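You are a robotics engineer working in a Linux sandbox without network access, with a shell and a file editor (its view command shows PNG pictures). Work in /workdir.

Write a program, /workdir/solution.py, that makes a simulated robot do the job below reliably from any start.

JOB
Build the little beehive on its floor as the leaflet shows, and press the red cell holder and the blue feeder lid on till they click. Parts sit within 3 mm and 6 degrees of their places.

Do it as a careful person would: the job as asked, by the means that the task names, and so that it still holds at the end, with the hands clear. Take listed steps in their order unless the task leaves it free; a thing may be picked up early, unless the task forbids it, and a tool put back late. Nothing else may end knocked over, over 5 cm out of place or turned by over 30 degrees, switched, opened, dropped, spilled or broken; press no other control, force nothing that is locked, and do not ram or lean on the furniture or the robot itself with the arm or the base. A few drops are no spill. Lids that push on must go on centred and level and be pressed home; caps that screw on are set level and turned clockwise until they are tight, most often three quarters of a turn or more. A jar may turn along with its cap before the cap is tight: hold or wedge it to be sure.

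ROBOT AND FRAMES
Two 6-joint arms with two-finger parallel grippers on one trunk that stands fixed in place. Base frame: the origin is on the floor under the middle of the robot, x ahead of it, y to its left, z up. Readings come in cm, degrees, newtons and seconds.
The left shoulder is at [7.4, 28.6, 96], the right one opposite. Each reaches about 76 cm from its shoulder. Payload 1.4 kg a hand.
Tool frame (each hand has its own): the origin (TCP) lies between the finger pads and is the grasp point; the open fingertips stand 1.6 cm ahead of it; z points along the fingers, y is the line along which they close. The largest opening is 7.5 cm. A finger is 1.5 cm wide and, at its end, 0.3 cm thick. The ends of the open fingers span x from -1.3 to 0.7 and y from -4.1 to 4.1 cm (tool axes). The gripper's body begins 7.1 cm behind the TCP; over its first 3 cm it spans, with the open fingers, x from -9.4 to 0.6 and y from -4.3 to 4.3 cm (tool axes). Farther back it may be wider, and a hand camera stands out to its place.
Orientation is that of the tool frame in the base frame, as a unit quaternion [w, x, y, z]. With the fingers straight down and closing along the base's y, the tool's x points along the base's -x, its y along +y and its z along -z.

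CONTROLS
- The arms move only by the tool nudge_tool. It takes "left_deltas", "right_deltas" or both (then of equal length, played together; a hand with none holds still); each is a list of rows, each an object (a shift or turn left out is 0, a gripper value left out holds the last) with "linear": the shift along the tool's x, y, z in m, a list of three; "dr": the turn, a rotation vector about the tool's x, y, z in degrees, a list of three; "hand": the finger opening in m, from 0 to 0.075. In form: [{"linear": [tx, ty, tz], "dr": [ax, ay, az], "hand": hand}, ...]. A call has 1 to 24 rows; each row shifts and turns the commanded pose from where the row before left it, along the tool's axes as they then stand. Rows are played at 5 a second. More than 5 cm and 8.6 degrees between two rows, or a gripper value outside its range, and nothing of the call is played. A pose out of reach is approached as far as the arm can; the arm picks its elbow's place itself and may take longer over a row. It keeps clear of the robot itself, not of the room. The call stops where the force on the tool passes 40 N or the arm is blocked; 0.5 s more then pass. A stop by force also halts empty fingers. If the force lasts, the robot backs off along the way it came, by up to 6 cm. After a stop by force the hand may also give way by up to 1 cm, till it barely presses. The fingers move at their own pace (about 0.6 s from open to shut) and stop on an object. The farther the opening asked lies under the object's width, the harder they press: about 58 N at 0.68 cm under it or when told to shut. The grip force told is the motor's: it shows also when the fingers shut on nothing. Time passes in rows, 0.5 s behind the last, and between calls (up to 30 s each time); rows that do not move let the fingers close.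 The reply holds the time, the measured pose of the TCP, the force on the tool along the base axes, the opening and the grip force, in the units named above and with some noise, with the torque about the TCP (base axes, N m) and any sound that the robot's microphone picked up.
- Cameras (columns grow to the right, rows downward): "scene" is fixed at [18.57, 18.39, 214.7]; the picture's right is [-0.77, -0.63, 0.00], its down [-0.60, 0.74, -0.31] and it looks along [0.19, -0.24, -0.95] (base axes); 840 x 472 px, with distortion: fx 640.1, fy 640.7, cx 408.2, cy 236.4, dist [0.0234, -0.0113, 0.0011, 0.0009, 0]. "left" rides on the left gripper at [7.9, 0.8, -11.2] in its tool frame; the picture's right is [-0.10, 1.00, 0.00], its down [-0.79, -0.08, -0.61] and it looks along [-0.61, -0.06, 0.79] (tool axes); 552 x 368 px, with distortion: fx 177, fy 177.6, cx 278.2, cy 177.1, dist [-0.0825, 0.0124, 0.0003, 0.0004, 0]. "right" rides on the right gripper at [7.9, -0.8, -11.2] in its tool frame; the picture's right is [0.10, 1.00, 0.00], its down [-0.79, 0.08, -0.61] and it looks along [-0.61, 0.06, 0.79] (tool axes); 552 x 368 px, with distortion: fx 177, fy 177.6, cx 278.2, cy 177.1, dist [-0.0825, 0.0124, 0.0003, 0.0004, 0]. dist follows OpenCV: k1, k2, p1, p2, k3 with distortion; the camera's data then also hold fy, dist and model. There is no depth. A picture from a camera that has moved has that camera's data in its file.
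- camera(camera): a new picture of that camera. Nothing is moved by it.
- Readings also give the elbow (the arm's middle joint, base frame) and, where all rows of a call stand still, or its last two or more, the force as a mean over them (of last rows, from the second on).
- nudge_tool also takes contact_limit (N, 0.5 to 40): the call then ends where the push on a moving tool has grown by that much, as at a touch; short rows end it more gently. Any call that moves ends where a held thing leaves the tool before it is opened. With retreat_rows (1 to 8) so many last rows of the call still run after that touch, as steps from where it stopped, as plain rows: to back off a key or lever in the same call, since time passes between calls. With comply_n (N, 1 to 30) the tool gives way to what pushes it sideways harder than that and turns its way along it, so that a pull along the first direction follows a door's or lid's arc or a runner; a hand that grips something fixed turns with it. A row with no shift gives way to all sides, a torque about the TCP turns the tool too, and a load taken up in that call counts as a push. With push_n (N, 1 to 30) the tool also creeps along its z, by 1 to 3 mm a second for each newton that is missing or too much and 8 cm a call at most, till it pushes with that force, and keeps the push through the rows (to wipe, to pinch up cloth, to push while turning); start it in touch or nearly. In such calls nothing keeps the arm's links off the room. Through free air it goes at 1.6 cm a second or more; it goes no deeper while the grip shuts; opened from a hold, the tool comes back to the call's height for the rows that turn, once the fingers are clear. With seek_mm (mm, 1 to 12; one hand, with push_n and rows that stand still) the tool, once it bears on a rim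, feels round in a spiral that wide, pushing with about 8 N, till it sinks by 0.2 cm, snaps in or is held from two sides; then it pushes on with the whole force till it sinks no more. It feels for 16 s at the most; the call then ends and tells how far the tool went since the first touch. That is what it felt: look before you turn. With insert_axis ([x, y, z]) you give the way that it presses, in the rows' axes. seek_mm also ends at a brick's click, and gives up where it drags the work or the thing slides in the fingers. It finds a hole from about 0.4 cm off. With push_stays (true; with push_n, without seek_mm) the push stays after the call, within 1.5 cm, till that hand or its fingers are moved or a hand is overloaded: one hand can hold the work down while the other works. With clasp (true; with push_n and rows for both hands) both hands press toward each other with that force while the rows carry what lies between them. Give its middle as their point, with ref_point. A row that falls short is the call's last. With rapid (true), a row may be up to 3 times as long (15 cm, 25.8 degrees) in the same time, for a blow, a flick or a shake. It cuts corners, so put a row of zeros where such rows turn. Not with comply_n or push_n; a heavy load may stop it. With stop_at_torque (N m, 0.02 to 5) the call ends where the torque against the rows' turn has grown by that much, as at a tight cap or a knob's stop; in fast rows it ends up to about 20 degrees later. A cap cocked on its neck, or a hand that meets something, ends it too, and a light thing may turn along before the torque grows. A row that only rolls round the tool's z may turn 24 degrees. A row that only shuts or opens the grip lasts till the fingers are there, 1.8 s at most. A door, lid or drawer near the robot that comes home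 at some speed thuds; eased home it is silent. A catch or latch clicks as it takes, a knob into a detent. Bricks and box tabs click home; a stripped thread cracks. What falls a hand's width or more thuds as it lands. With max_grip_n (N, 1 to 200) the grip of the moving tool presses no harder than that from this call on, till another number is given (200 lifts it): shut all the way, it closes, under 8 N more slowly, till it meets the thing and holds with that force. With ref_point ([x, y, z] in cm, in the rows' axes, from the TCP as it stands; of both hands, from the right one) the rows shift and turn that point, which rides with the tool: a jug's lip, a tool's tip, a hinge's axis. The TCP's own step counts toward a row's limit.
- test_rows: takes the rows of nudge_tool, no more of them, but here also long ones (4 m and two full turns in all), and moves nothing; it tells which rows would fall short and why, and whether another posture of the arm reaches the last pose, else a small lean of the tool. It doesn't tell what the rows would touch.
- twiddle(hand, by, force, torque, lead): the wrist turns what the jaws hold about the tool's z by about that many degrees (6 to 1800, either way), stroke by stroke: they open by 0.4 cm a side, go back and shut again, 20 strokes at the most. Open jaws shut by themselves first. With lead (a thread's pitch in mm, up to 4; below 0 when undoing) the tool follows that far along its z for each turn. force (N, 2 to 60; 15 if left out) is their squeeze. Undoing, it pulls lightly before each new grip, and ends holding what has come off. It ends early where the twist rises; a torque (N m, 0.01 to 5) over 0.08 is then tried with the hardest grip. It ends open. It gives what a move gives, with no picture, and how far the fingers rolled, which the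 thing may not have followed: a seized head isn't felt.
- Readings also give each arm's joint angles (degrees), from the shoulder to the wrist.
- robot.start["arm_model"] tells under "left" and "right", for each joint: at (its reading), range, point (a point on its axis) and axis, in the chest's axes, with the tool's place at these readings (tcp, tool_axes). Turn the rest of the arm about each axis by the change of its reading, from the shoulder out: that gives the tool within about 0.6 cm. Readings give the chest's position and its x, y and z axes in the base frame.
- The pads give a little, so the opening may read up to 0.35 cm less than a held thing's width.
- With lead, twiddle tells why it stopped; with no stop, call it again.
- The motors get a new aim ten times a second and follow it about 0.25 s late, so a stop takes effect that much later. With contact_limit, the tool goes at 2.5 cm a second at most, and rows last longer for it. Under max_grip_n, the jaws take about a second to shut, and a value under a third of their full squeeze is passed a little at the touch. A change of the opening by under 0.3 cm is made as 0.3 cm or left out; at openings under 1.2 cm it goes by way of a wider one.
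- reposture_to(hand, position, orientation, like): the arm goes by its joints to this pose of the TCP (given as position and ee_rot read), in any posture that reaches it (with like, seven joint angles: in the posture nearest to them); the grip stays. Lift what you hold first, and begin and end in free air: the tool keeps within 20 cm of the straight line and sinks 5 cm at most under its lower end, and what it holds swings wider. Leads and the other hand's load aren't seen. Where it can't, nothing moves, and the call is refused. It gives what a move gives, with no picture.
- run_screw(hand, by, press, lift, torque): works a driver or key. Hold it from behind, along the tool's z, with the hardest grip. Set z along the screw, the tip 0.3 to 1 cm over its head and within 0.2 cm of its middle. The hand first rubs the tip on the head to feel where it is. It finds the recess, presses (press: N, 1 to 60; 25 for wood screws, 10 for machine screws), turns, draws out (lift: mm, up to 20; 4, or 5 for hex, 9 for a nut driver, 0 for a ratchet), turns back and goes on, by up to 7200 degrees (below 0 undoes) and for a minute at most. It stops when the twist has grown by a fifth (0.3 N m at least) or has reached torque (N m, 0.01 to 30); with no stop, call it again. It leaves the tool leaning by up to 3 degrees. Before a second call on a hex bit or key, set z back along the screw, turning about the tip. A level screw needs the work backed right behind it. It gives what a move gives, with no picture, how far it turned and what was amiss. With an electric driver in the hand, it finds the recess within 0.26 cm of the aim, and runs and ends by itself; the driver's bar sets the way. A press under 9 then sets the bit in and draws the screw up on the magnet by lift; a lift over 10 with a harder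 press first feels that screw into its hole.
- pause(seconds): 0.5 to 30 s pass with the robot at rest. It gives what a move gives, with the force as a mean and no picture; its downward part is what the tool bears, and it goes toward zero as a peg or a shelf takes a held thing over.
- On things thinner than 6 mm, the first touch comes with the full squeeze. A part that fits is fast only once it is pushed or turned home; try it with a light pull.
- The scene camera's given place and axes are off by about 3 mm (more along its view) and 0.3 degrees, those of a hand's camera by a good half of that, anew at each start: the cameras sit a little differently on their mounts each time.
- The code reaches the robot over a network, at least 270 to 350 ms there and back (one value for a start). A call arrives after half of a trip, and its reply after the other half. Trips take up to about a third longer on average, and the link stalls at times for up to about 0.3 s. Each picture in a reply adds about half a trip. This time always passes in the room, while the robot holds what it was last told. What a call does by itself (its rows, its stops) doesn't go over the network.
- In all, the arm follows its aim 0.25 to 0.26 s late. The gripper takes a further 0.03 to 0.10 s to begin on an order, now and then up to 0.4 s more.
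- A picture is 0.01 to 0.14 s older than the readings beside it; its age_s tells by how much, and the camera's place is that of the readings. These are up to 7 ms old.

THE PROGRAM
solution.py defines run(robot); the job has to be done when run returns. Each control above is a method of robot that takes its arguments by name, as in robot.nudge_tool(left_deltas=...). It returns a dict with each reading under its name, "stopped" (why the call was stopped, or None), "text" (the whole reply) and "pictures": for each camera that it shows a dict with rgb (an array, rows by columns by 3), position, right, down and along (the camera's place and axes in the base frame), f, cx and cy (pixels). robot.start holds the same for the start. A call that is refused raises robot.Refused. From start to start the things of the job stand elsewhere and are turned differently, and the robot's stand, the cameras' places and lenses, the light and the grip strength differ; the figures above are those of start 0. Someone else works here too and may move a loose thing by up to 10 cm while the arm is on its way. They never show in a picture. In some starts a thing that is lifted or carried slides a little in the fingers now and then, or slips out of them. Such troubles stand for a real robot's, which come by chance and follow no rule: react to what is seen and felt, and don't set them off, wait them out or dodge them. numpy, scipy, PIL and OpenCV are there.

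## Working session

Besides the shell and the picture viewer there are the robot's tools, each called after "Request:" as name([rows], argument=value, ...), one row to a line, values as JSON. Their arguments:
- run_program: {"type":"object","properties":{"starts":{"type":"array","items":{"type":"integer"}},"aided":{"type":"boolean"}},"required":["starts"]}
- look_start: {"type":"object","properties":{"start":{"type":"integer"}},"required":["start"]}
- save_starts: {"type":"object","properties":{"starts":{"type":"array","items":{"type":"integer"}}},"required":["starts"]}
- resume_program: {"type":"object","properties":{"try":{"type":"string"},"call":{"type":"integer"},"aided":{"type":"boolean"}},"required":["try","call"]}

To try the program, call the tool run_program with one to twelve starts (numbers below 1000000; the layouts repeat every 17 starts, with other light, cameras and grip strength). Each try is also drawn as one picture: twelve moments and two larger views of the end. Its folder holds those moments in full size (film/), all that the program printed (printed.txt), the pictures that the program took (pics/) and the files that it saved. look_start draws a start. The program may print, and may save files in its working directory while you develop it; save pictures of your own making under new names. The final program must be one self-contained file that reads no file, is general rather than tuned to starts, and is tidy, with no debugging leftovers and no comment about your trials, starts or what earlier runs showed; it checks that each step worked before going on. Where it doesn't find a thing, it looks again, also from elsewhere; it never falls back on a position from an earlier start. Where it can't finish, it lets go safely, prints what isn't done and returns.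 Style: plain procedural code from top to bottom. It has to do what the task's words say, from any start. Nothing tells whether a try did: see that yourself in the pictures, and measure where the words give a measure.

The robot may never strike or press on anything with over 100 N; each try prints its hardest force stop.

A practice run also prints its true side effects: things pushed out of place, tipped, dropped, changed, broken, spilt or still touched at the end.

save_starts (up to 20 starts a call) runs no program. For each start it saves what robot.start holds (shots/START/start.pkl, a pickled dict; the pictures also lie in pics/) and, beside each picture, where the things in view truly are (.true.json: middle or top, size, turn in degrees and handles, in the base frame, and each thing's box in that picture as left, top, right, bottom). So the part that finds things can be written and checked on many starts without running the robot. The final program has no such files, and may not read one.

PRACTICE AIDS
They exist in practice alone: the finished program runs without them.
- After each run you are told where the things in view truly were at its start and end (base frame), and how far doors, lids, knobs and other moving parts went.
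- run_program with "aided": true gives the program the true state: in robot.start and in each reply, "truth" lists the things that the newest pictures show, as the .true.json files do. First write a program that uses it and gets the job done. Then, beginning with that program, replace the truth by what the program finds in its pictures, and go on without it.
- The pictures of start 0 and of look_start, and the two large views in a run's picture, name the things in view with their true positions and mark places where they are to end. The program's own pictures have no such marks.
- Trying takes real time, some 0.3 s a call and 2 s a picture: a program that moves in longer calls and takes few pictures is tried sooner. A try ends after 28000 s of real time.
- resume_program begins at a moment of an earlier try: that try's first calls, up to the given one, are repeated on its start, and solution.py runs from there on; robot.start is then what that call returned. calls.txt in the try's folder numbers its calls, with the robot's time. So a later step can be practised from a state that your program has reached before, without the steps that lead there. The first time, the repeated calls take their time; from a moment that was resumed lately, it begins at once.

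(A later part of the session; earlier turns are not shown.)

```bash
cd /workdir; cat src/f_parts.py; cat dev/core.py; cat tr.sh
```

```text
# -------------------------------------------------------------------------------------------------------------- parts
# The hive's x runs along its long side, and its entrance faces -y.

TABLE = 74.0
FRAMES = ["frame 1", "frame 2", "frame 3", "frame 4"]
SMALL = ["grille", "block", "holder", "dish", "cup", "lid"]
ORDER = ["grille", "block", "box", *FRAMES, "dummy", "crown", "holder", "dish", "cup", "lid", "roof"]

SHAPES = {
    "floor": make_shape(
        mirrored((7.7, 8.9, 5.3, 6.5, 0, 0.4), "xy") + mirrored((4.2, 8.9, -6.5, 6.5, 0.4, 0.8), "x")
        + mirrored((-4.2, 4.2, 2.7, 6.5, 0.4, 0.8), "y") + mirrored((4.95, 8.9, -6.5, 6.5, 0.8, 1.4), "x")
        + mirrored((-4.95, 4.95, 3.45, 6.5, 0.8, 1.4), "y") + mirrored((7.5, 8.9, -6.5, 6.5, 1.4, 3.0), "x")
        + mirrored((3.55, 7.5, -6.5, -5.5, 1.4, 3.0), "x") + mirrored((6.75, 7.35, 4.75, 5.35, 1.4, 3.9), "xy")
        + mirrored((2.6, 3.4, -5.25, -5.0, 1.4, 1.7), "x") + mirrored((2.6, 3.4, -6.9, -6.65, 1.4, 1.7), "x")
        + [(-7.5, 7.5, 5.5, 6.5, 1.4, 3.0), (-5.5, 5.5, -9.5, -6.5, 1.0, 1.4)]),
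    "grille": make_shape([(-4.8, 4.8, -3.3, 3.3, 0, 0.4), (-2, 2, -0.55, 0.55, 0.4, 1.6)]),
    "block": make_shape([(-3.4, 3.4, -0.6, 0.6, 0.7, 1.55)] + mirrored((1.07, 3.4, -0.6, 0.6, 0, 0.7), "x")),
    "box": make_shape(
        mirrored((7.5, 8.9, -6.5, 6.5, 0, 9), "x") + mirrored((-7.5, 7.5, 5.5, 6.5, 0, 8), "y")
        + mirrored((-7.5, 7.5, 6.1, 6.5, 8, 9), "y") + mirrored((0.9, 2.1, 5.5, 6.1, 8, 9), "xy")
        + mirrored((3.9, 5.1, 5.5, 6.1, 8, 9), "xy") + mirrored((6.9, 7.5, 5.5, 6.1, 8, 9), "xy"),
        [(x, 0, 0, 0.25, 9, 9.75) for x in (-8.2, 8.2)]),
    **dict.fromkeys(FRAMES, make_shape(
        [(-0.8, 0.8, -6, 6, 6.7, 7.6), (-0.6, 0.6, -4.4, 4.4, 0, 0.65), (-0.3, 0.3, -4.4, 4.4, 0.65, 6.7)]
        + mirrored((-0.6, 0.6, 4.4, 5, 0, 6.7), "y"))),
    "dummy": make_shape([(-0.8, 0.8, -6, 6, 6.7, 7.6), (-0.5, 0.5, -5, 5, 0, 6.7)]),
    "crown": make_shape([(-8.9, 8.9, -6.5, 6.5, 0, 0.8), (0.6, 1.9, -3.1, 3.1, 0.8, 2.4)],
                        holes=[(-4.2, 0, 1.14, 0.8), (4.8, 0, 0.94, 0.8), (-8.2, 0, 0.35, 0.8), (8.2, 0, 0.35, 0.8)]),
    "holder": make_shape(tubes=[(0, 0, 0, 0.78, 0, 0.68), (0, 0, 0, 1.36, 0.68, 1.95)]),
    "dish": make_shape(tubes=[(0, 0, 0, 1.0, 0, 0.6), (0, 0, 0, 3.0, 0.6, 0.9), (0, 0, 2.67, 3.0, 0.9, 3.0),
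                              (0, 0, 0, 0.65, 0.9, 2.3)]),
    "cup": make_shape(tubes=[(0, 0, 0, 1.22, 0, 1.87)]),
    "lid": make_shape(tubes=[(0, 0, 0, 2.6, 0, 0.4), (0, 0, 0, 2.97, 0.38, 0.67), (0, 0, 0, 0.85, 0.67, 1.8)]),
    "roof": make_shape([(-9.83, 9.83, -7.4, 7.4, 0.05, 6.0), (-10.02, 10.02, -7.58, 7.58, 6.0, 6.15),
                        (-4.38, 4.38, -0.99, 0.99, 6.15, 7.75)]),
    "stand": make_shape(
        [(-8.5, 8.5, -6.3, 6.3, 0, 0.6)] + mirrored((-8.5, 8.5, 5.4, 6.3, 0.6, 7.9), "y")
        + mirrored((1.1, 2.3, 5.4, 6.3, 7.9, 8.2), "xy") + mirrored((4.5, 5.7, 5.4, 6.3, 7.9, 8.2), "xy")
        + mirrored((7.9, 8.5, 5.4, 6.3, 7.9, 8.2), "xy")),
    "leaflet": make_shape([(-21, 21, 0, 14, 0, 0.1)], spacing=0.8),
    "sheet": make_shape([(-21, 21, 0, 29.7, 0, 0.2)], spacing=0.8)}
IN_STAND = {name: shifted(x, 0, 1.2) for name, x in zip(FRAMES + ["dummy"], (-6.8, -3.4, 3.4, 6.8, 0))}
COMES_WITH = {"stand": IN_STAND, "leaflet": {"sheet": shifted(z=0.8) @ turned(x=59)}}


def finger_outline(opening):
    """Points along the edges at which a hand's camera sees its own fingers against the room."""
    knots = np.array([(-4.4, 0.09, -3.4), (-1.58, -0.05, 0.02), (-0.35, -0.03, 1.49), (0.65, 0.03, 1.6),
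                      (0.65, 0.24, 1.6), (0.6, 0.75, -1.08), (0.72, 2.0, -4.39)]) + (0, opening / 2, 0)
    lines = [np.linspace(knots[i], knots[i + 1], 15) * (1, side, 1) for i in (0, 1, 2, 4, 5) for side in (-1, 1)]
    return {"points": np.vstack([(line[1:] + line[:-1]) / 2 for line in lines]), "tubes": [],
            "along": unit(np.vstack([np.diff(line, axis=0) for line in lines]))}


OUTLINES = {**SHAPES, **dict.fromkeys(HANDS, finger_outline(7.5))}


def make_rim(height, key=0.0, play=(0.09, 0.09), roomy=True, depth=0.12):
    """An edge that a part can catch on, at a height above its seat. key: the height, in the part, of what has to fit.
    play: how far off it may be in x and y. roomy: whether there is room for a run-up above the edge. depth: how far
    under the edge the part is safely in."""
    return {"height": height, "key": key * UP, "play": np.array(play), "roomy": roomy, "depth": depth}


def grasp_at(x, y, z, heading, pitch):
    """The tool's pose with its fingertips down to this place."""
    return tool_pose((x, y, z + 0.5 * abs(np.sin(np.radians(pitch)))), heading, pitch) @ shifted(-0.15, 0, -1.6)


def make_part(fold, weight, holds, carrier=None, seat=(0, 0, 0), rims=(make_rim(0),), lift=0.0, clicks=False):
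    """fold: in how many turns the part looks the same. weight: in newtons. holds: where the fingertips take it, as
    (x, y, z, heading, width). lift: from how high it has to come straight down."""
    grasps = [(grasp_at(*hold, pitch), width, ((pitch - 10) / 20 if clicks else pitch / 55) ** 2 + 3 * (width > 6.5))
              for *hold, width in holds for pitch in np.arange(-30, 61, 7.5)]
    return {"turns": np.array([turned(z=360 * i / fold) for i in range(fold)]), "round": fold > 2, "weight": weight,
            **{column: np.array(values) for column, values in zip(("grasps", "widths", "costs"), zip(*grasps))},
            "carrier": carrier, "seat": shifted(*seat), "rims": rims, "lift": max(lift, rims[0]["height"]),
            "clicks": clicks}


PARTS = {
    "floor": make_part(1, 2.0, [(x, -0.4, 1.75, heading, 1.4) for x in (-8.2, 8.2) for heading in (-90, 90)]
                       + [(0, 6, 1.75, heading, 1.0) for heading in (0, 180)]),
    "grille": make_part(2, 0.3, [(0, 0, 0.65, 0, 1.1)], "floor", (0, 0, 0.85), [make_rim(0.55)], 3.1),
    "block": make_part(2, 0.1, [(0, 0, 0.4, 0, 1.2), (0, 0, 0.4, 90, 6.8)], "floor", (0, -5.95, 1.4),
                       [make_rim(1.6, play=(0.09, 0.13)), make_rim(0.4, play=(0.3, 0.09), roomy=False)]),
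    "box": make_part(2, 2.6, [(side * 8.2, 0, 6.8, 90, 1.4) for side in (-1, 1)]
                     + [(0, side * 6, 6.3, 0, 1.0) for side in (-1, 1)], "floor", (0, 0, 3), [make_rim(0.9)]),
    **{name: make_part(2, 0.5, [(0, 0, 6.65, 90, 1.6)], "box", (x, 0, 1.3),
                       [make_rim(6.7, play=(0.35, 0.22), roomy=False, depth=0.45), make_rim(1.0, key=6.7)], 8.3)
       for name, x in zip(FRAMES + ["dummy"], (-6, -3, 0, 3, 6))},
    "crown": make_part(1, 1.2, [(1.25, 0, 1.05, heading, 1.3) for heading in (-90, 90)], "box", (0, 0, 9.05),
                       [make_rim(0.75)]),
    "holder": make_part(24, 0.1, [(0, 0, 1.05, 0, 2.8)], "crown", (4.8, 0, 0.14), [make_rim(0.66)], 2.4, clicks=True),
    "dish": make_part(24, 0.3, [(0, 0, 1.3, 0, 6.0)], "crown", (-4.2, 0, 0.2), [make_rim(0.6)], 2.2),
    "cup": make_part(24, 0.1, [(0, 0, 0.7, 0, 2.5)], "dish", (0, 0, 0.85), [make_rim(1.45)], 2.1),
    "lid": make_part(24, 0.2, [(0, 0, 0.9, 0, 1.7)], "dish", (0, 0, 2.6), [make_rim(0.4)], clicks=True),
    "roof": make_part(2, 3.0, [(x, 0, 6.45, 0, 2.0) for x in (0.5, 2)], "box", (0, 0, 8.55), [make_rim(1.45)], 5.3)}
RESTS = {name: [shifted(z=TABLE)] for name in SHAPES}       # how a thing can lie on the table; upright first
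TIPPED_GRASP = 7.0                                          # the cost of a grasp that is meant for a tipped part


def allow_tipping(name, turns, holds):
    """Adds the rests after these turns, the first of them on the side, and grasps for the part as it lies there. The
    holds are (x, y, z, heading, pitch, width) in the axes of the table, from the part's origin."""
    part = PARTS[name]
    RESTS[name] += [shifted(z=TABLE - carried(turn, SHAPES[name]["points"])[:, 2].min()) @ turn for turn in turns]
    for *hold, width in holds:
        part.update(grasps=np.vstack([part["grasps"], [inverse(turns[0]) @ grasp_at(*hold)]]),
                    widths=np.r_[part["widths"], width], costs=np.r_[part["costs"], TIPPED_GRASP])


def holds_across(height, depth, width):
    """Holds that shut across a tipped part at this height, so that it can be stood up by pitching the hand."""
    return [(height, 0, -depth, heading, pitch, width) for heading in (0, 180) for pitch in (-40, 0, 50)]


for thin in IN_STAND:
    allow_tipping(thin, [turned(y=88)],
                  [(7.15, side * 5.75, -0.35, side * 90, pitch, 0.9) for side in (-1, 1) for pitch in (0, -25)])
allow_tipping("block", [turned(y=90) @ turned(z=90), turned(y=180)],
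              holds_across(0.7, 0.15, 6.8) + holds_across(1.0, 0.15, 6.8)
              + [(0.78, y, -0.15, heading, pitch, 1.55) for y, heading, pitch in corners((-2, 2), (-90, 90), (0, 30))])
allow_tipping("holder", [turned(y=90), turned(y=180)], holds_across(1.2, 0.6, 2.8))
allow_tipping("dish", [turned(y=90), turned(y=180)], holds_across(1.6, 0.8, 6.0))
allow_tipping("cup", [turned(y=90)], holds_across(0.98, 0.55, 2.5))
BUILT = []


def size_of(name):
    return length(SHAPES[name]["high"] - SHAPES[name]["low"])


def is_round(name):
    return name in PARTS and PARTS[name]["round"]


def seat_in_hive(name):
    part = PARTS[name]
    return part["seat"] if part["carrier"] is None else seat_in_hive(part["carrier"]) @ part["seat"]


def seat_of(name):
    return where(PARTS[name]["carrier"]) @ PARTS[name]["seat"]
import sys,glob,pickle,json,time
sys.path.insert(0,'/workdir/dev')
for f in sorted(glob.glob('/workdir/src/*.py')): exec(compile(open(f).read(),f,'exec'))
np.set_printoptions(precision=2,suppress=True,linewidth=170)
TN={'hive floor':'floor','floor grille':'grille','entrance block':'block','brood box':'box','dummy board':'dummy','crown board':'crown','feeder dish':'dish','feeder cup':'cup','hive roof':'roof','queen cell holder':'holder','feeder lid':'lid','frame stand':'stand'}
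def truth(th):
    out={};k=0
    for t in th:
        n=TN.get(t['name'])
        if t['name']=='comb frame': k+=1;n=f'frame {k}'
        if n is None: continue
        out[n]=shifted(*t['centre'][:2],t['foot_top_z'][0])@turned(z=t['yaw'])@shifted(y=1.5*(n=='floor'))
    return out
def draw(view,names,sc=2,flip=True):
    im=cv2.resize(view['image'].astype(np.uint8)[...,::-1],None,fx=sc,fy=sc,interpolation=cv2.INTER_CUBIC)
    for n,(p,a) in visible_edges(view,names).items():
        for u in project(view,carried(where(n),p))[0]:
            cv2.circle(im,tuple(np.rint(((u+.5)*sc-.5)*8).astype(int).tolist()),5,(255,0,255),-1,cv2.LINE_AA,3)
    return np.ascontiguousarray(im[::-1,::-1]) if flip and 'scene' not in view['camera'] else im
def save(ims,nc,name='s'):
    H=max(i.shape[0] for i in ims);W=max(i.shape[1] for i in ims)
    ims=[np.pad(i,((0,H-i.shape[0]),(0,W-i.shape[1]),(0,0))) for i in ims]
    while len(ims)%nc: ims.append(ims[0]*0)
    cv2.imwrite(f'/workdir/v/{name}.png',np.vstack([np.hstack(ims[i:i+nc]) for i in range(0,len(ims),nc)]))
def setarm(r,st):
    for h in HANDS:
        ARMS[h].update(joints=read_joints(r,h),opening=r[h+'_opening']);put(h,tool_at(h,ARMS[h]['joints']))
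        WORLD[h+' camera']={'parent':h,'pose':inverse(tool_at(h,read_joints(st,h)))@camera_pose(st['pictures'][h])}
    put('scene camera',camera_pose(st['pictures']['scene']))
def plot(series,title='',W=300,H=220):
    im=np.full((H,W,3),255,np.uint8);lo=min(np.min(s) for s in series);hi=max(np.max(s) for s in series)+1e-6;n=max(len(s) for s in series)
    for s,c in zip(series,[(0,0,0),(0,0,255),(255,0,0),(0,160,0),(200,0,200),(0,140,255)]):
        P=np.c_[10+np.arange(len(s))*(W-20)/max(1,n-1),H-10-(np.array(s)-lo)/(hi-lo)*(H-35)].astype(np.int32)
        cv2.polylines(im,[P],False,c,1,cv2.LINE_AA)
        for p in P: cv2.circle(im,tuple(p.tolist()),1,c,-1)
    cv2.putText(im,f'{title} {lo:.2f}..{hi:.2f}',(5,15),0,.45,(0,0,0),1);cv2.rectangle(im,(0,0),(W-1,H-1),(128,128,128));return im
def load(s):
    WORLD.clear();put('nowhere',np.eye(4));st=pickle.load(open(f'/workdir/shots/{s}/start.pkl','rb'));setarm(st,st)
    return st,truth(json.load(open(f'/workdir/shots/{s}/pics/000_scene.true.json'))['things'])
import copy
_LOGS={}
def getlog(run):
    if run not in _LOGS: _LOGS[run]=pickle.load(open(f'/workdir/runs/{run}/log.pkl','rb'))
    return _LOGS[run]
def looks(run): return [e for e in getlog(run) if e[0]=='look']
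def restore(run,call,after=True):
    e=next(e for e in looks(run) if e[1]>=call);W,A=copy.deepcopy(e[4 if after else 3])[:2]
    WORLD.clear();WORLD.update(W)
    if len(e[3])>2: TABLE_TINT.update(e[4][2]);BUILT[:]=e[4][3]
    for g in getlog(run):
        if g[0]=='ground' and g[1]<=e[1]+3:
            GROUND.update(g[2])
    if 'outline' in GROUND and 'seen' in GROUND:
        now=dict(WORLD);g=next(g for g in getlog(run) if g[0]=='ground');WORLD.update(g[3][0]);GROUND['ours']=known_cells(others_than('leaflet'));WORLD.update(now)
    for h in HANDS: ARMS[h].clear();ARMS[h].update(A[h])
    V=[]
    for c,cam,meta in e[2]:
        f=picfile(run,c);assert cam in f;V.append(make_view(cam,{**meta,'rgb':cv2.imread(f)[...,::-1]}))
    return V,e
def crop(view,point,half=60,sc=5,names=None):
    u=np.rint(project(view,np.array([point],float))[0][0]).astype(int);out=[]
    for ns in ([],) if names is None else ([],names):
        im=np.pad(draw(view,ns,sc,False),((300*sc,)*2,(300*sc,)*2,(0,0)));x,y=(np.clip(u,-150,700)+300)*sc
        im=im[y-half*sc*3//4:y+half*sc*3//4,x-half*sc:x+half*sc];out.append(np.ascontiguousarray(im[::-1,::-1]) if 'scene' not in view['camera'] else im)
    return out

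_PF={}
def picfile(run,c):
    if run not in _PF:
        calls=[p[0] for e in looks(run) for p in e[2]]+[e[1] for e in getlog(run) if e[0]=='pic']
        allc=[int(l.split()[0]) for l in open(f'/workdir/runs/{run}/calls.txt') if l.split()[-1]=='camera' or 'camera' in l]
        fs=sorted((f for f in glob.glob(f'/workdir/runs/{run}/pics/*.png') if '/000_' not in f),key=lambda f:int(f.split('/')[-1].split('_')[0]))
        _PF[run]=dict(zip(allc[::-1],fs[::-1]))
    return _PF[run][c]
#!/bin/bash
# tr.sh run from to [width]
awk -F'[][ ]' -v a=$2 -v b=$3 '$2>=a && $2<=b' /workdir/runs/$1/trace.txt | grep -v "\] plan " | sed -E 's/ +/ /g; s/\[ /[/g' | cut -c1-${4:-190}
```

```bash
cd /workdir; cat src/g_find.py; cat src/e_fit.py
```

```text
# ------------------------------------------------------------------------------------------------------ finding things
# A tint is (log red/green, log blue/green, log brightness), less that of the table. A colour runs from shade to light.

COLOURS = {"table": ((0.0, 0.0, -0.7), (0.0, 0.0, 0.2)), "grey": ((0.14, -0.16, -0.5), (0.11, -0.09, 0.5)),
           "pine": ((0.36, -0.56, 0.1), (0.17, -0.26, 0.38)), "brown": ((0.52, -0.95, -1.2), (0.33, -0.42, -0.1)),
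           "dark": ((0.55, -0.6, -1.8), (0.36, -0.25, -0.4)), "yellow": ((0.33, -1.3, -0.8), (0.19, -0.6, 0.25)),
           "sage": ((0.03, -0.43, -1.0), (0.04, -0.3, 0.25)), "green": ((-0.66, -0.7, -1.1), (-0.3, -0.42, 0.0)),
           "red": ((1.05, -0.2, -0.7), (0.55, -0.08, 0.05)), "blue": ((-0.38, 0.26, -0.6), (-0.13, 0.11, 0.15))}
PAINT = {"floor": ["brown"], "grille": ["grey"], "block": ["yellow"], "box": ["sage"], "dummy": ["dark"],
         "crown": ["pine"], "holder": ["red"], "dish": ["grey"], "cup": ["green"], "lid": ["blue"], "roof": ["grey"],
         "leaflet": ["grey"], "sheet": ["grey", "pine"], "stand": ["pine", "brown", "dark", "yellow"],
         **dict.fromkeys(FRAMES, ["pine", "yellow", "brown"])}
TABLE_TINT = {}
CELLS = corners(np.arange(10, 100), np.arange(-70, 70), (TABLE,))   # the table's plane, centimetre by centimetre
GROUND = {"bare": np.zeros(len(CELLS), bool), "ours": np.zeros(len(CELLS), bool)}     # ours: bare, or once under a part


def tint_of(colours):
    logs = np.log(np.maximum(colours, 0) + 10)
    return np.stack([logs[..., 0] - logs[..., 1], logs[..., 2] - logs[..., 1], logs.mean(axis=-1)], axis=-1)


def values_at(image, pixels):
    rows, columns = image.shape[:2]
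    return image[np.clip(np.rint(pixels[..., 1]).astype(int), 0, rows - 1),
                 np.clip(np.rint(pixels[..., 0]).astype(int), 0, columns - 1)]


def learn_table_tint(view):
    """Takes the commonest bluish tint in the middle of the work area as the table's."""
    points = corners(np.arange(35, 70), np.arange(-40, 40), (TABLE,))
    pixels, inside = project(view, points)
    tints = tint_of(values_at(view["soft"], pixels[inside & ~robot_hides(view["camera"], points)]))
    blueness = tints[:, 1] - tints[:, 0]
    tint = np.median(tints[blueness >= np.percentile(blueness, 75)], axis=0)
    TABLE_TINT[view["camera"]] = np.median(tints[np.argsort(length((tints - tint)[:, :2]))[:len(tints) // 3]], axis=0)


def shares_of(view, colours):
    """For colours in a view: the share of each of COLOURS."""
    tints = (tint_of(colours) - TABLE_TINT[view["camera"]]).astype(np.float32)
    likely = []
    for ends in np.array(list(COLOURS.values()), np.float32):
        width = 0.035 + 0.1 * length(ends.mean(axis=0)[:2])
        scale = np.array([width, width, 0.3], np.float32)
        away, run = (tints - ends[0]) / scale, (ends[1] - ends[0]) / scale
        away -= np.clip(away @ run / (run @ run), 0, 1)[..., None] * run
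        likely.append((1 + np.sum(away * away, axis=-1) / 6) ** -4.5 / width ** 1.5)
    return np.stack(likely, axis=-1) / (sum(likely) + 0.15)[..., None]


def colour_shares(view):
    if "shares" not in view:
        view["shares"] = shares_of(view, view["soft"])
    return view["shares"]


def map_ground(view):
    """Notes where the view shows the bare table."""
    pixels, inside = project(view, CELLS)
    seen = inside & ~robot_hides(view["camera"], CELLS) & ~things_hide(view["camera"], CELLS, things())
    GROUND["bare"] |= seen & (values_at(colour_shares(view), pixels)[:, 0] > 0.6)
    solid = cv2.morphologyEx(GROUND["bare"].reshape(90, -1).astype(np.uint8), cv2.MORPH_OPEN, np.ones((3, 3)))
    patches = cv2.connectedComponents(cv2.dilate(solid, np.ones((9, 9))))[1][solid > 0]
    GROUND["outline"] = ConvexHull(CELLS[solid.ravel() > 0][patches == np.bincount(patches).argmax(), :2]).equations


def off_table(points):
    """How far the points lie outside the part of the table that has been seen; below zero inside."""
    return np.max(points[..., :2] @ GROUND["outline"][:, :2].T + GROUND["outline"][:, 2], axis=-1)


def known_cells(names):
    """The cells that have shown the bare table or lie by these things."""
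    known = GROUND["bare"].copy()
    for name in names:
        known |= outside_bounds(SHAPES[name], into(where(name), CELLS)) < 2.5 + SHAPES[name]["high"][2] / 3
    return cv2.morphologyEx(known.reshape(90, -1).astype(np.uint8), cv2.MORPH_CLOSE, np.ones((2, 2))).ravel() > 0


def points_inside(shape):
    points = RANDOM.uniform(shape["low"], shape["high"], (3000, 3))
    return points[depth_outside(shape, points) < -0.05][:120]


SOLIDS = {name: points_inside(shape) for name, shape in SHAPES.items()}


def paint_of(name):
    return np.isin(list(COLOURS), PAINT[name]).astype(np.float32)


def paint_at(name, point):
    """The colours that a point on a thing can have. The middle of a frame is all comb."""
    _, across, height = into(where(name), point)
    is_comb = name in FRAMES and abs(across) < 4.2 and 0.8 < height < 6.5
    return np.isin(list(COLOURS), ["yellow"] if is_comb else PAINT[name]).astype(np.float32)


def family(name):
    return [other for other in things() if name in lineage(other)]


def heights_over(name, points):
    """How high a thing stands over points of the table."""
    frame = where(name)
    sky = frame[:3, 3] + 5000 * UP
    return np.maximum((sky[2] - TABLE) * (1 - first_hit(SHAPES[name], into(frame, sky), into(frame, points))), 0)


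def top_samples(name):
    """Points on top of a thing and of what it carries, with their paints, and pairs of low and high points just beside
    it. They are given in the base's axes, from the point on the table under its origin."""
    members = family(name)
    extent = np.vstack([carried(where(member), SHAPES[member]["points"]) for member in members])[:, :2]
    across, along = (np.arange(ends.min() - 1.5, ends.max() + 1.5, 0.25) for ends in extent.T)
    grid = corners(across, along, (TABLE,))
    tops = np.array([heights_over(member, grid) for member in members], np.float32)
    height = tops.max(axis=0).reshape(len(across), -1)
    near, far = (cv2.dilate(height, cv2.getStructuringElement(cv2.MORPH_ELLIPSE, (size, size))) for size in (5, 7))
    core = RANDOM.permutation(np.flatnonzero(cv2.erode(height, np.ones((3, 3))) > 0))[:60]
    ring = RANDOM.permutation(np.flatnonzero(~binary_fill_holes(near) & (far > 0)))[:40]
    heights = height.ravel()[core] * (RANDOM.uniform(0.2, 1, len(core)) if name == "box" else 1)
    on, origin = grid[core] + np.outer(heights, UP), (*where(name)[:2, 3], TABLE)
    paints = [paint_at(members[index], point) for index, point in zip(tops.argmax(axis=0)[core], on)]
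    beside = np.array([grid[ring], grid[ring] + np.outer(far.ravel()[ring], UP)])
    return on - origin, np.reshape(paints, (-1, len(COLOURS))), beside - origin


def open_pixels(view, names):
    """A map of where the picture shows neither the robot nor these things."""
    fx, fy, cx, cy, *distortion = view["lens"]
    rows, columns = view["image"].shape[:2]
    pixels = corners(np.arange(1.5, rows, 4), np.arange(1.5, columns, 4), (0,))[:, None, 1::-1].copy()
    rays = cv2.undistortPoints(pixels, np.array([[fx, 0, cx], [0, fy, cy], [0, 0, 1]]), np.array(distortion, float))
    eye = where(view["camera"])
    rays = np.c_[rays[:, 0], np.ones(len(rays))] @ eye[:3, :3].T
    points = eye[:3, 3] + rays * np.minimum((eye[2, 3] - TABLE) / np.maximum(-rays[:, 2], 1e-6), 400)[:, None]
    hidden = robot_hides(view["camera"], points) | things_hide(view["camera"], points, names)
    return ~cv2.resize(hidden.reshape(len(np.arange(1.5, rows, 4)), -1).astype(np.uint8), (columns, rows)).astype(bool)


def spread_out(points, places):
    """The points as they lie with the thing at each place (x, y, turn, height)."""
    flat = (points[:, :2] @ (1, 1j)) * np.exp(1j * np.radians(places[:, 2:3])) + places[:, :2] @ [[1], [1j]]
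    return np.dstack([flat.real, flat.imag, points[:, 2] + places[:, 3:] + TABLE])


def cell_values(table_map, points):
    return values_at(table_map.reshape(90, -1), (points[..., :2] - CELLS[0, :2])[..., ::-1])


def laid_on(ground, samples, places):
    """The places, each at the height at which the thing lies there on a map of heights."""
    places = np.c_[places[:, :3], np.zeros(len(places))]
    if ground.any():
        places[:, 3] = np.percentile(cell_values(ground, spread_out(samples[0], places)), 80, axis=1, method="lower")
    return places


def colour_match(view, shown, samples, places):
    """For each place: how well the colours on and beside the thing fit, and what share of it shows."""
    core, paints, ring = samples
    pixels, inside = project(view, spread_out(np.vstack([core, *ring]), places))
    seen, shares, count = inside & values_at(shown, pixels), values_at(colour_shares(view), pixels), len(core)
    on = np.sum(np.sum(shares[:, :count] * paints, axis=-1) * seen[:, :count], axis=1)
    beside = 0.7 * shares[:, count:] @ paints.sum(axis=0) / max(count, 1) + 0.3 * (1 - shares[:, count:, 0])
    beside = np.where(seen[:, count:], beside, 0.15).reshape(len(places), 2, -1)
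    showing = seen[:, :count].sum(axis=1)
    return on / (showing + 1) - beside.min(axis=1).sum(axis=1) / max(ring.shape[1], 1), showing / max(count, 1)


def joint_match(views, shown, samples, places):
    """The colour match over several views; what shows only a little counts for less."""
    match, share = np.transpose([colour_match(*pair, samples, places) for pair in zip(views, shown)], (1, 0, 2))
    return np.sum(match * share, axis=0) / np.maximum(share.sum(axis=0), 0.7)


def candidates(views, shown, name, samples, ground, area):
    """The places that the colours speak for, for a thing that lies as it does now on a map of heights; within an area
    of cells, if one is given."""
    size, on_end = size_of(name), abs(where(name)[2, 2]) > 0.5
    spacing = min(0.5 + size / 12, 2.5)
    span = 360 if not on_end or name in ("floor", "crown", "stand") else 1 if is_round(name) else 180
    if name == "leaflet":
        places = corners(np.arange(50, 100, spacing), np.arange(-40, 25, spacing), (-100, -90, -80))
    else:
        places = corners(np.arange(12, 95, spacing), np.arange(-62, 56, spacing), np.arange(0, span, 22.5))
        places = places[off_table(places) < 3 - size / 5]
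    few = samples[0][:16], samples[1][:16], samples[2][:, :6]
    places = laid_on(ground, few, places)
    if area is not None:
        places = places[cell_values(area, spread_out(few[0], places)).mean(axis=1) > 0.8]
    if not len(places):
        return []
    places = places[np.argsort(-joint_match(views, shown, few, places))[:800]]
    for noise in (0.5, 0.4, 0.3, 0.2, 0.1):
        places = places[np.argsort(-joint_match(views, shown, samples, places))[:100]]
        steps = RANDOM.normal(size=(7, len(places), 4)) * (spacing, spacing, 110 * spacing / size, 0) * noise
        places = laid_on(ground, samples, np.vstack([places, *(places + steps)]))
    scores = joint_match(views, shown, samples, places)
    chosen = []
    for place in places[np.argsort(-scores)[:np.sum(scores > max(0.1, 0.6 * scores.max()))]]:
        alike = [length((place - other)[:2]) < 2 and abs(wrapped(place[2] - other[2], span)) < 12 for other in chosen]
        if len(chosen) < (3 if area is None else 5) and not any(alike):
            chosen.append(place)
    for place in chosen[:(span == 360) * (1 if area is None else 2)]:
        middle = spread_out(samples[0] * (not on_end), place[None])[0].mean(axis=0)
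        chosen.append(np.r_[2 * middle[:2] - place[:2], place[2] + 180, place[3]])
    return chosen


def off_rest(name, rest):
    """How far, at most, a thing is above or below where it would be in a rest."""
    return np.abs(carried(where(name) - rest, SHAPES[name]["points"])[:, 2]).max()


def is_standing(name):
    return off_rest(name, RESTS[name][0]) < 0.1


def settled(name, rest):
    """The pose of a thing after it has settled, where it is, into a rest."""
    turn = turned(z=yaw_of(where(name) @ inverse(rest)))
    return pose((*where(name)[:2, 3], rest[2, 3]), (turn @ rest)[:3, :3])


def table_spread(name, shift, turn, askew=False):
    """The spread of a thing that nothing carries. If it lies in a rest it stays so, unless it may lie askew."""
    if askew or min(off_rest(name, rest) for rest in RESTS[name]) > 0.1:
        spread = np.repeat([shift, turn], 3).astype(float)
    else:
        spread = np.r_[shift * (1 - where(name)[2, :3] ** 2), turn * where(name)[2, :3] ** 2]
    spread[5] *= not is_round(name)
    return np.maximum(spread, 1e-3)


def overall(fit, names=None):
    """The share of these bodies' edge points that a fit has matched."""
    counts, shares = np.transpose([fit[name] for name in names or fit])
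    return counts @ shares / (counts.sum() + 4)


def misfit(name):
    """How far a thing reaches into the table or other things, or else how far it floats above all of them."""
    points = carried(where(name), np.vstack([SHAPES[name]["points"], SOLIDS[name]]))
    others = [other for other in things() if name not in lineage(other)]
    gaps = [depth_outside(SHAPES[other], into(where(other), points)).min() for other in others]
    return abs(min(gaps + [points[:, 2].min() - TABLE]))


def search(views, name, rest, places=(), area=None, askew=False):
    """Looks for a thing that lies in a rest, or about so, askew or on top of others; at these places or all over the
    table. One that has strayed is kept to an area, and its edges count for more. Returns a score and the best pose."""
    put(name, rest)
    members, samples = family(name), top_samples(name)
    others = [other for other in things() if other not in members]
    ground = np.max([0 * CELLS[:, 2]] + [heights_over(other, CELLS) for other in others if askew], axis=0)
    shown = [open_pixels(view, [] if askew else others) for view in views]
    best = 0.0, rest
    for x, y, turn, height in places or candidates(views, shown, name, samples, ground, area):
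        put(name, shifted(x, y, height) @ turned(z=turn) @ rest)
        for share in (2.0, 1.5, 1.0, 0.4) if askew else (1.0, 0.4):
            lock_on(views, members, name, table_spread(name, 0.6 * share, 5 * share, askew))
        fit = refine(views, members, {name: table_spread(name, 0.5, 4, askew)}, {name: where(name)})
        if off_rest(name, rest) < 0.25 + size_of(name) / 50:
            put(name, settled(name, rest))
        place = np.zeros((1, 4))
        place[0, :2] = where(name)[:2, 3]
        own = top_samples(name)
        own[2][0, :, 2] = np.minimum(own[2][1, :, 2], height)
        score = joint_match(views, shown, own, place)[0] * overall(fit)
        if area is not None:
            score *= (0.7 + overall(fit)) * (1 if tilt_of(rest) < 45 else 0.93)
        if askew:
            score *= 0.9 / (1 + misfit(name) ** 2 / 2)
        best = max(best, (score, where(name)), key=lambda pair: pair[0])
    return best


def aim_by_colour(view, hand):
    """Turns a hand about its camera till the known things and the bare table show in their colours."""
    loose = [name for name in things() if WORLD[name]["parent"] is None]
    samples = [top_samples(name) for name in loose]
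    ground = CELLS[RANDOM.permutation(np.flatnonzero(GROUND["bare"] & (np.abs(CELLS[:, 1]) < 50)))[:400]]
    points = np.vstack([ground] + [core + (*where(name)[:2, 3], TABLE) for name, (core, _, _) in zip(loose, samples)])
    paints = np.vstack([np.tile(np.eye(len(COLOURS))[0], (len(ground), 1))] + [sample[1] for sample in samples])
    keep = ~things_hide(view["camera"], points + 0.1 * UP, things())
    eye, shown = where(view["camera"]), open_pixels(view, [])
    local, paints = into(eye, points[keep]), paints[keep]
    turns = np.zeros((1, 3))
    for noise, count in ((3.5, 1500), (1.0, 30), (0.4, 30)):
        turns = (turns[:, None] + RANDOM.normal(size=(len(turns), count, 3)) * noise).reshape(-1, 3)
        pixels, inside = project(view, carried(eye, local @ Rotation.from_rotvec(turns, degrees=True).as_matrix()))
        match = np.sum(values_at(colour_shares(view), pixels) * paints, axis=-1)
        scores = np.where(inside & values_at(shown, pixels), match, 0.55).mean(axis=1)
        turns = turns[np.argsort(-scores)[:15]]
    put(hand, eye @ turned(*turns[0]) @ inverse(WORLD[view["camera"]]["pose"]))


# ------------------------------------------------------------------------------------- fitting the shapes to pictures

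PROFILE_STEP = 0.5      # pixels between the samples across an edge
EDGE_NOISE = 1.0        # pixels


def make_view(camera, picture):
    image = np.ascontiguousarray(picture["rgb"][..., :3], np.float32)
    lens = (picture["f"], picture.get("fy", picture["f"]), picture["cx"], picture["cy"], *picture.get("dist", [0] * 5))
    return {"camera": camera + " camera", "image": image, "soft": cv2.GaussianBlur(image, (0, 0), 0.6), "lens": lens}


def camera_pose(picture):
    axes = np.transpose([picture["right"], picture["down"], picture["along"]])
    return pose(picture["position"], Rotation.from_matrix(axes).as_matrix())


def project(view, points):
    """The pixels of points in the base frame, and whether they lie in the picture."""
    fx, fy, cx, cy, k1, k2, p1, p2, k3 = view["lens"]
    local = into(where(view["camera"]), points)
    depth = np.maximum(local[..., 2], 1e-3)
    x, y = np.clip(local[..., 0] / depth, -3, 3), np.clip(local[..., 1] / depth, -3, 3)
    square = x * x + y * y
    radial = 1 + square * (k1 + square * (k2 + square * k3))
    u = cx + fx * (x * radial + 2 * p1 * x * y + p2 * (square + 2 * x * x))
    v = cy + fy * (y * radial + 2 * p2 * x * y + p1 * (square + 2 * y * y))
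    rows, columns = view["image"].shape[:2]
    inside = (local[..., 2] > 1) & (u > 2) & (u < columns - 3) & (v > 2) & (v < rows - 3)
    return np.stack([u, v], axis=-1), inside & (square < 1.5 * (cx ** 2 + cy ** 2) / fx ** 2)


def colours_at(image, pixels):
    """The picture's values at rows of pixels."""
    return cv2.remap(image, pixels.astype(np.float32), None, cv2.INTER_CUBIC, borderMode=cv2.BORDER_REPLICATE)


def visible_edges(view, names):
    """The points on these bodies' edges that the view should show, each in its body's own frame."""
    eye = where(view["camera"])[:3, 3]
    edges = {}
    for name in names:
        frame = where(name)
        points, along = outline_of(OUTLINES[name], into(frame, eye))
        world = carried(frame, points)
        pixels, inside = project(view, world)
        run = length(project(view, world + along @ frame[:3, :3].T * 0.25)[0] - pixels)
        keep = np.flatnonzero(inside & (np.cumsum(np.minimum(run / 2, 1)) % 1 < run / 2))
        if name in SHAPES:
            keep = keep[~things_hide(view["camera"], world[keep], things())]
            keep = keep[~robot_hides(view["camera"], world[keep])]
        if len(keep):
            edges[name] = points[keep], along[keep]
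    return edges


def measure_edges(view, edges, reach):
    """For each edge point: how its pixel moves across the edge, and the picture's edges within reach of it."""
    world = np.vstack([carried(where(name), points) for name, (points, _) in edges.items()])
    along = np.vstack([along @ where(name)[:3, :3].T for name, (_, along) in edges.items()])
    pixels = project(view, world)[0]
    motion = np.stack([project(view, world + 0.01 * axis)[0] - pixels for axis in np.eye(3)], axis=-1) / 0.01
    tangent = unit(np.einsum("nij,nj->ni", motion, along))
    normal = tangent[:, ::-1] * (1, -1)
    offsets = np.arange(-reach - 1, reach + 1.1, PROFILE_STEP)
    across = pixels[:, None] + offsets[:, None] * normal[:, None]
    profile = sum(colours_at(view["soft"], across + shift * tangent[:, None]) for shift in (-1.2, 0, 1.2)) / 3
    slope = length(profile[:, 2:] - profile[:, :-2]) / (2 * PROFILE_STEP)
    before, middle, after = slope[:, :-2], slope[:, 1:-1], slope[:, 2:]
    contrast = middle / (length(profile[:, 2:-2]) + 50)
    quality = np.where((middle > before) & (middle >= after) & (contrast > 0.015), contrast / (contrast + 0.06), 0)
    exact = offsets[2:-2] + PROFILE_STEP * (after - before) / np.maximum(4 * middle - 2 * before - 2 * after, 1e-6)
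    best = np.argsort(-quality, axis=1)[:, :max(3, int(reach * 0.6))]
    return {"camera": view["camera"], "world": world, "push": np.einsum("ni,nij->nj", normal, motion),
            "owner": np.concatenate([[name] * len(points) for name, (points, _) in edges.items()]),
            "offset": np.take_along_axis(exact, best, 1), "quality": np.take_along_axis(quality, best, 1)}


def edge_rates(found, name):
    """How far each edge point moves across its edge, in pixels, for each unit of a step of this body."""
    frame = where(name)
    moved = [owner for owner in set(found["owner"]) if name in lineage(owner)]
    sign = np.isin(found["owner"], moved).astype(float) - (name in lineage(found["camera"]))
    push = found["push"] @ frame[:3, :3] * sign[:, None]
    return np.c_[push, np.radians(np.cross(into(frame, found["world"]), push))]


def nearest_edges(offset, quality, expected, gate):
    """For expected offsets, with any number of leading axes: the likeliest edge's offset and its weight."""
    weight = quality / (1 + ((offset - expected[..., None]) / gate) ** 2) ** 2
    best = weight.argmax(axis=-1)[..., None]
    return np.take_along_axis(offset + 0 * weight, best, -1)[..., 0], np.take_along_axis(weight, best, -1)[..., 0]


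def lock_on(views, names, body, spread, tries=150):
    """Moves one body to the best of many local fits, begun at random within its spread."""
    edges = [(view, visible_edges(view, names)) for view in views]
    edges = [(view, seen) for view, seen in edges if seen]
    rates = [edge_rates(measure_edges(view, seen, 2), body) * spread for view, seen in edges]
    if not edges or np.count_nonzero(length(np.vstack(rates))) < 12:
        return
    rates = np.vstack(rates)
    used = RANDOM.permutation(np.flatnonzero(length(rates)))[:400]
    reach = int(np.clip(2.5 * np.percentile(length(rates[used]), 80) + 3, 5, 30))
    found = [measure_edges(view, seen, reach) for view, seen in edges]
    offset, quality = (np.vstack([part[key] for part in found])[used] for key in ("offset", "quality"))
    rates = rates[used]
    grid = np.arange(-reach - 6, reach + 6.1, 0.25)
    squares = (rates[:, :, None] * rates[:, None]).reshape(-1, 36)
    steps = RANDOM.normal(size=(tries, 6)) * np.linspace(0, 1.4, tries)[:, None] ** 0.5
    for gate in (4.0, 2.5, 1.5):
        targets, weights = nearest_edges(offset, quality, grid[:, None] + 0 * offset[:, 0], gate)
        for _ in range(4):
            cells = np.clip(np.rint((steps @ rates.T - grid[0]) / 0.25), 0, len(grid) - 1).astype(int)
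            target, weight = (np.take_along_axis(table, cells, 0) for table in (targets, weights))
            normal = (weight @ squares).reshape(-1, 6, 6) + np.eye(6) * gate ** 2
            steps = np.linalg.solve(normal, ((weight * target) @ rates)[..., None])[..., 0]
    best = np.argmax(weight.sum(axis=1) - (0.3 + len(used) / 300) * np.sum(steps ** 2, axis=1))
    WORLD[body]["pose"] = WORLD[body]["pose"] @ stepped(steps[best] * spread)


def refine(views, names, spreads, expected):
    """Fits all bodies in spreads together, each held toward its expected pose. Returns for each name how many edge
    points should show and what share of them does."""
    bodies = list(spreads)
    scale = np.concatenate([spreads[body] for body in bodies])
    for gates in ((2.0, 1.5, 1.2), (1.2, 1.0, 1.0, 1.0)):
        edges = [(view, visible_edges(view, names)) for view in views]
        found = [measure_edges(view, seen, 4) for view, seen in edges if seen]
        if not found:
            return {name: (0, 0.0) for name in names}
        rates = np.vstack([np.hstack([edge_rates(part, body) for body in bodies]) for part in found]) * scale
        offset, quality = (np.vstack([part[key] for part in found]) for key in ("offset", "quality"))
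        strayed = np.concatenate([step_between(expected[body], WORLD[body]["pose"]) for body in bodies]) / scale
        step = np.zeros(len(scale))
        for gate in gates:
            target, weight = nearest_edges(offset, quality, rates @ step, gate)
            weighted = rates.T * weight / EDGE_NOISE ** 2
            step = np.linalg.solve(weighted @ rates + np.eye(len(scale)), weighted @ target - strayed)
        for body, change in zip(bodies, (step * scale).reshape(-1, 6)):
            WORLD[body]["pose"] = WORLD[body]["pose"] @ stepped(change)
    owner = np.concatenate([part["owner"] for part in found])
    matched = ((np.abs(offset - (rates @ step)[:, None]) < 0.8) & (quality > 0)).any(axis=1)
    return {name: (np.sum(owner == name), matched[owner == name].sum() / max(1, np.sum(owner == name)))
            for name in names}
```

```bash
cd /workdir; grep -n "TROUBLE\|thud\|STOPPED" runs/026_start42/trace.txt | cut -c1-160; grep -n "TROUBLE\|thud\|STOPPED" runs/026_start38/trace.txt | cut -c1-160;  grep -n "TROUBLE\|thud\|STOPPED" runs/026_start49/trace.txt | cut -c1-160
```

```text
652:[641 1276s] TROUBLE the holder doesn't sit right
792:[794 1589s] TROUBLE the lid doesn't sit right
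830:[830 1665s] TROUBLE the fingers missed the roof
860:[865 1745s] TROUBLE the fingers missed the roof
886:[895 1811s] TROUBLE the fingers missed the roof
912:[925 1879s] TROUBLE the fingers missed the roof
609:[606 1200s] TROUBLE the holder doesn't sit right
643:[637 1262s] TROUBLE the dish isn't where it was expected
807:[809 1629s] TROUBLE the lid doesn't sit right
874:[881 1776s] TROUBLE the left arm was hindered
609:[609 1185s] TROUBLE the holder doesn't sit right
651:[650 1266s] TROUBLE the right hand is blocked
769:[783 1527s] TROUBLE the lid doesn't sit right
808:[820 1601s] TROUBLE the fingers missed the roof
```

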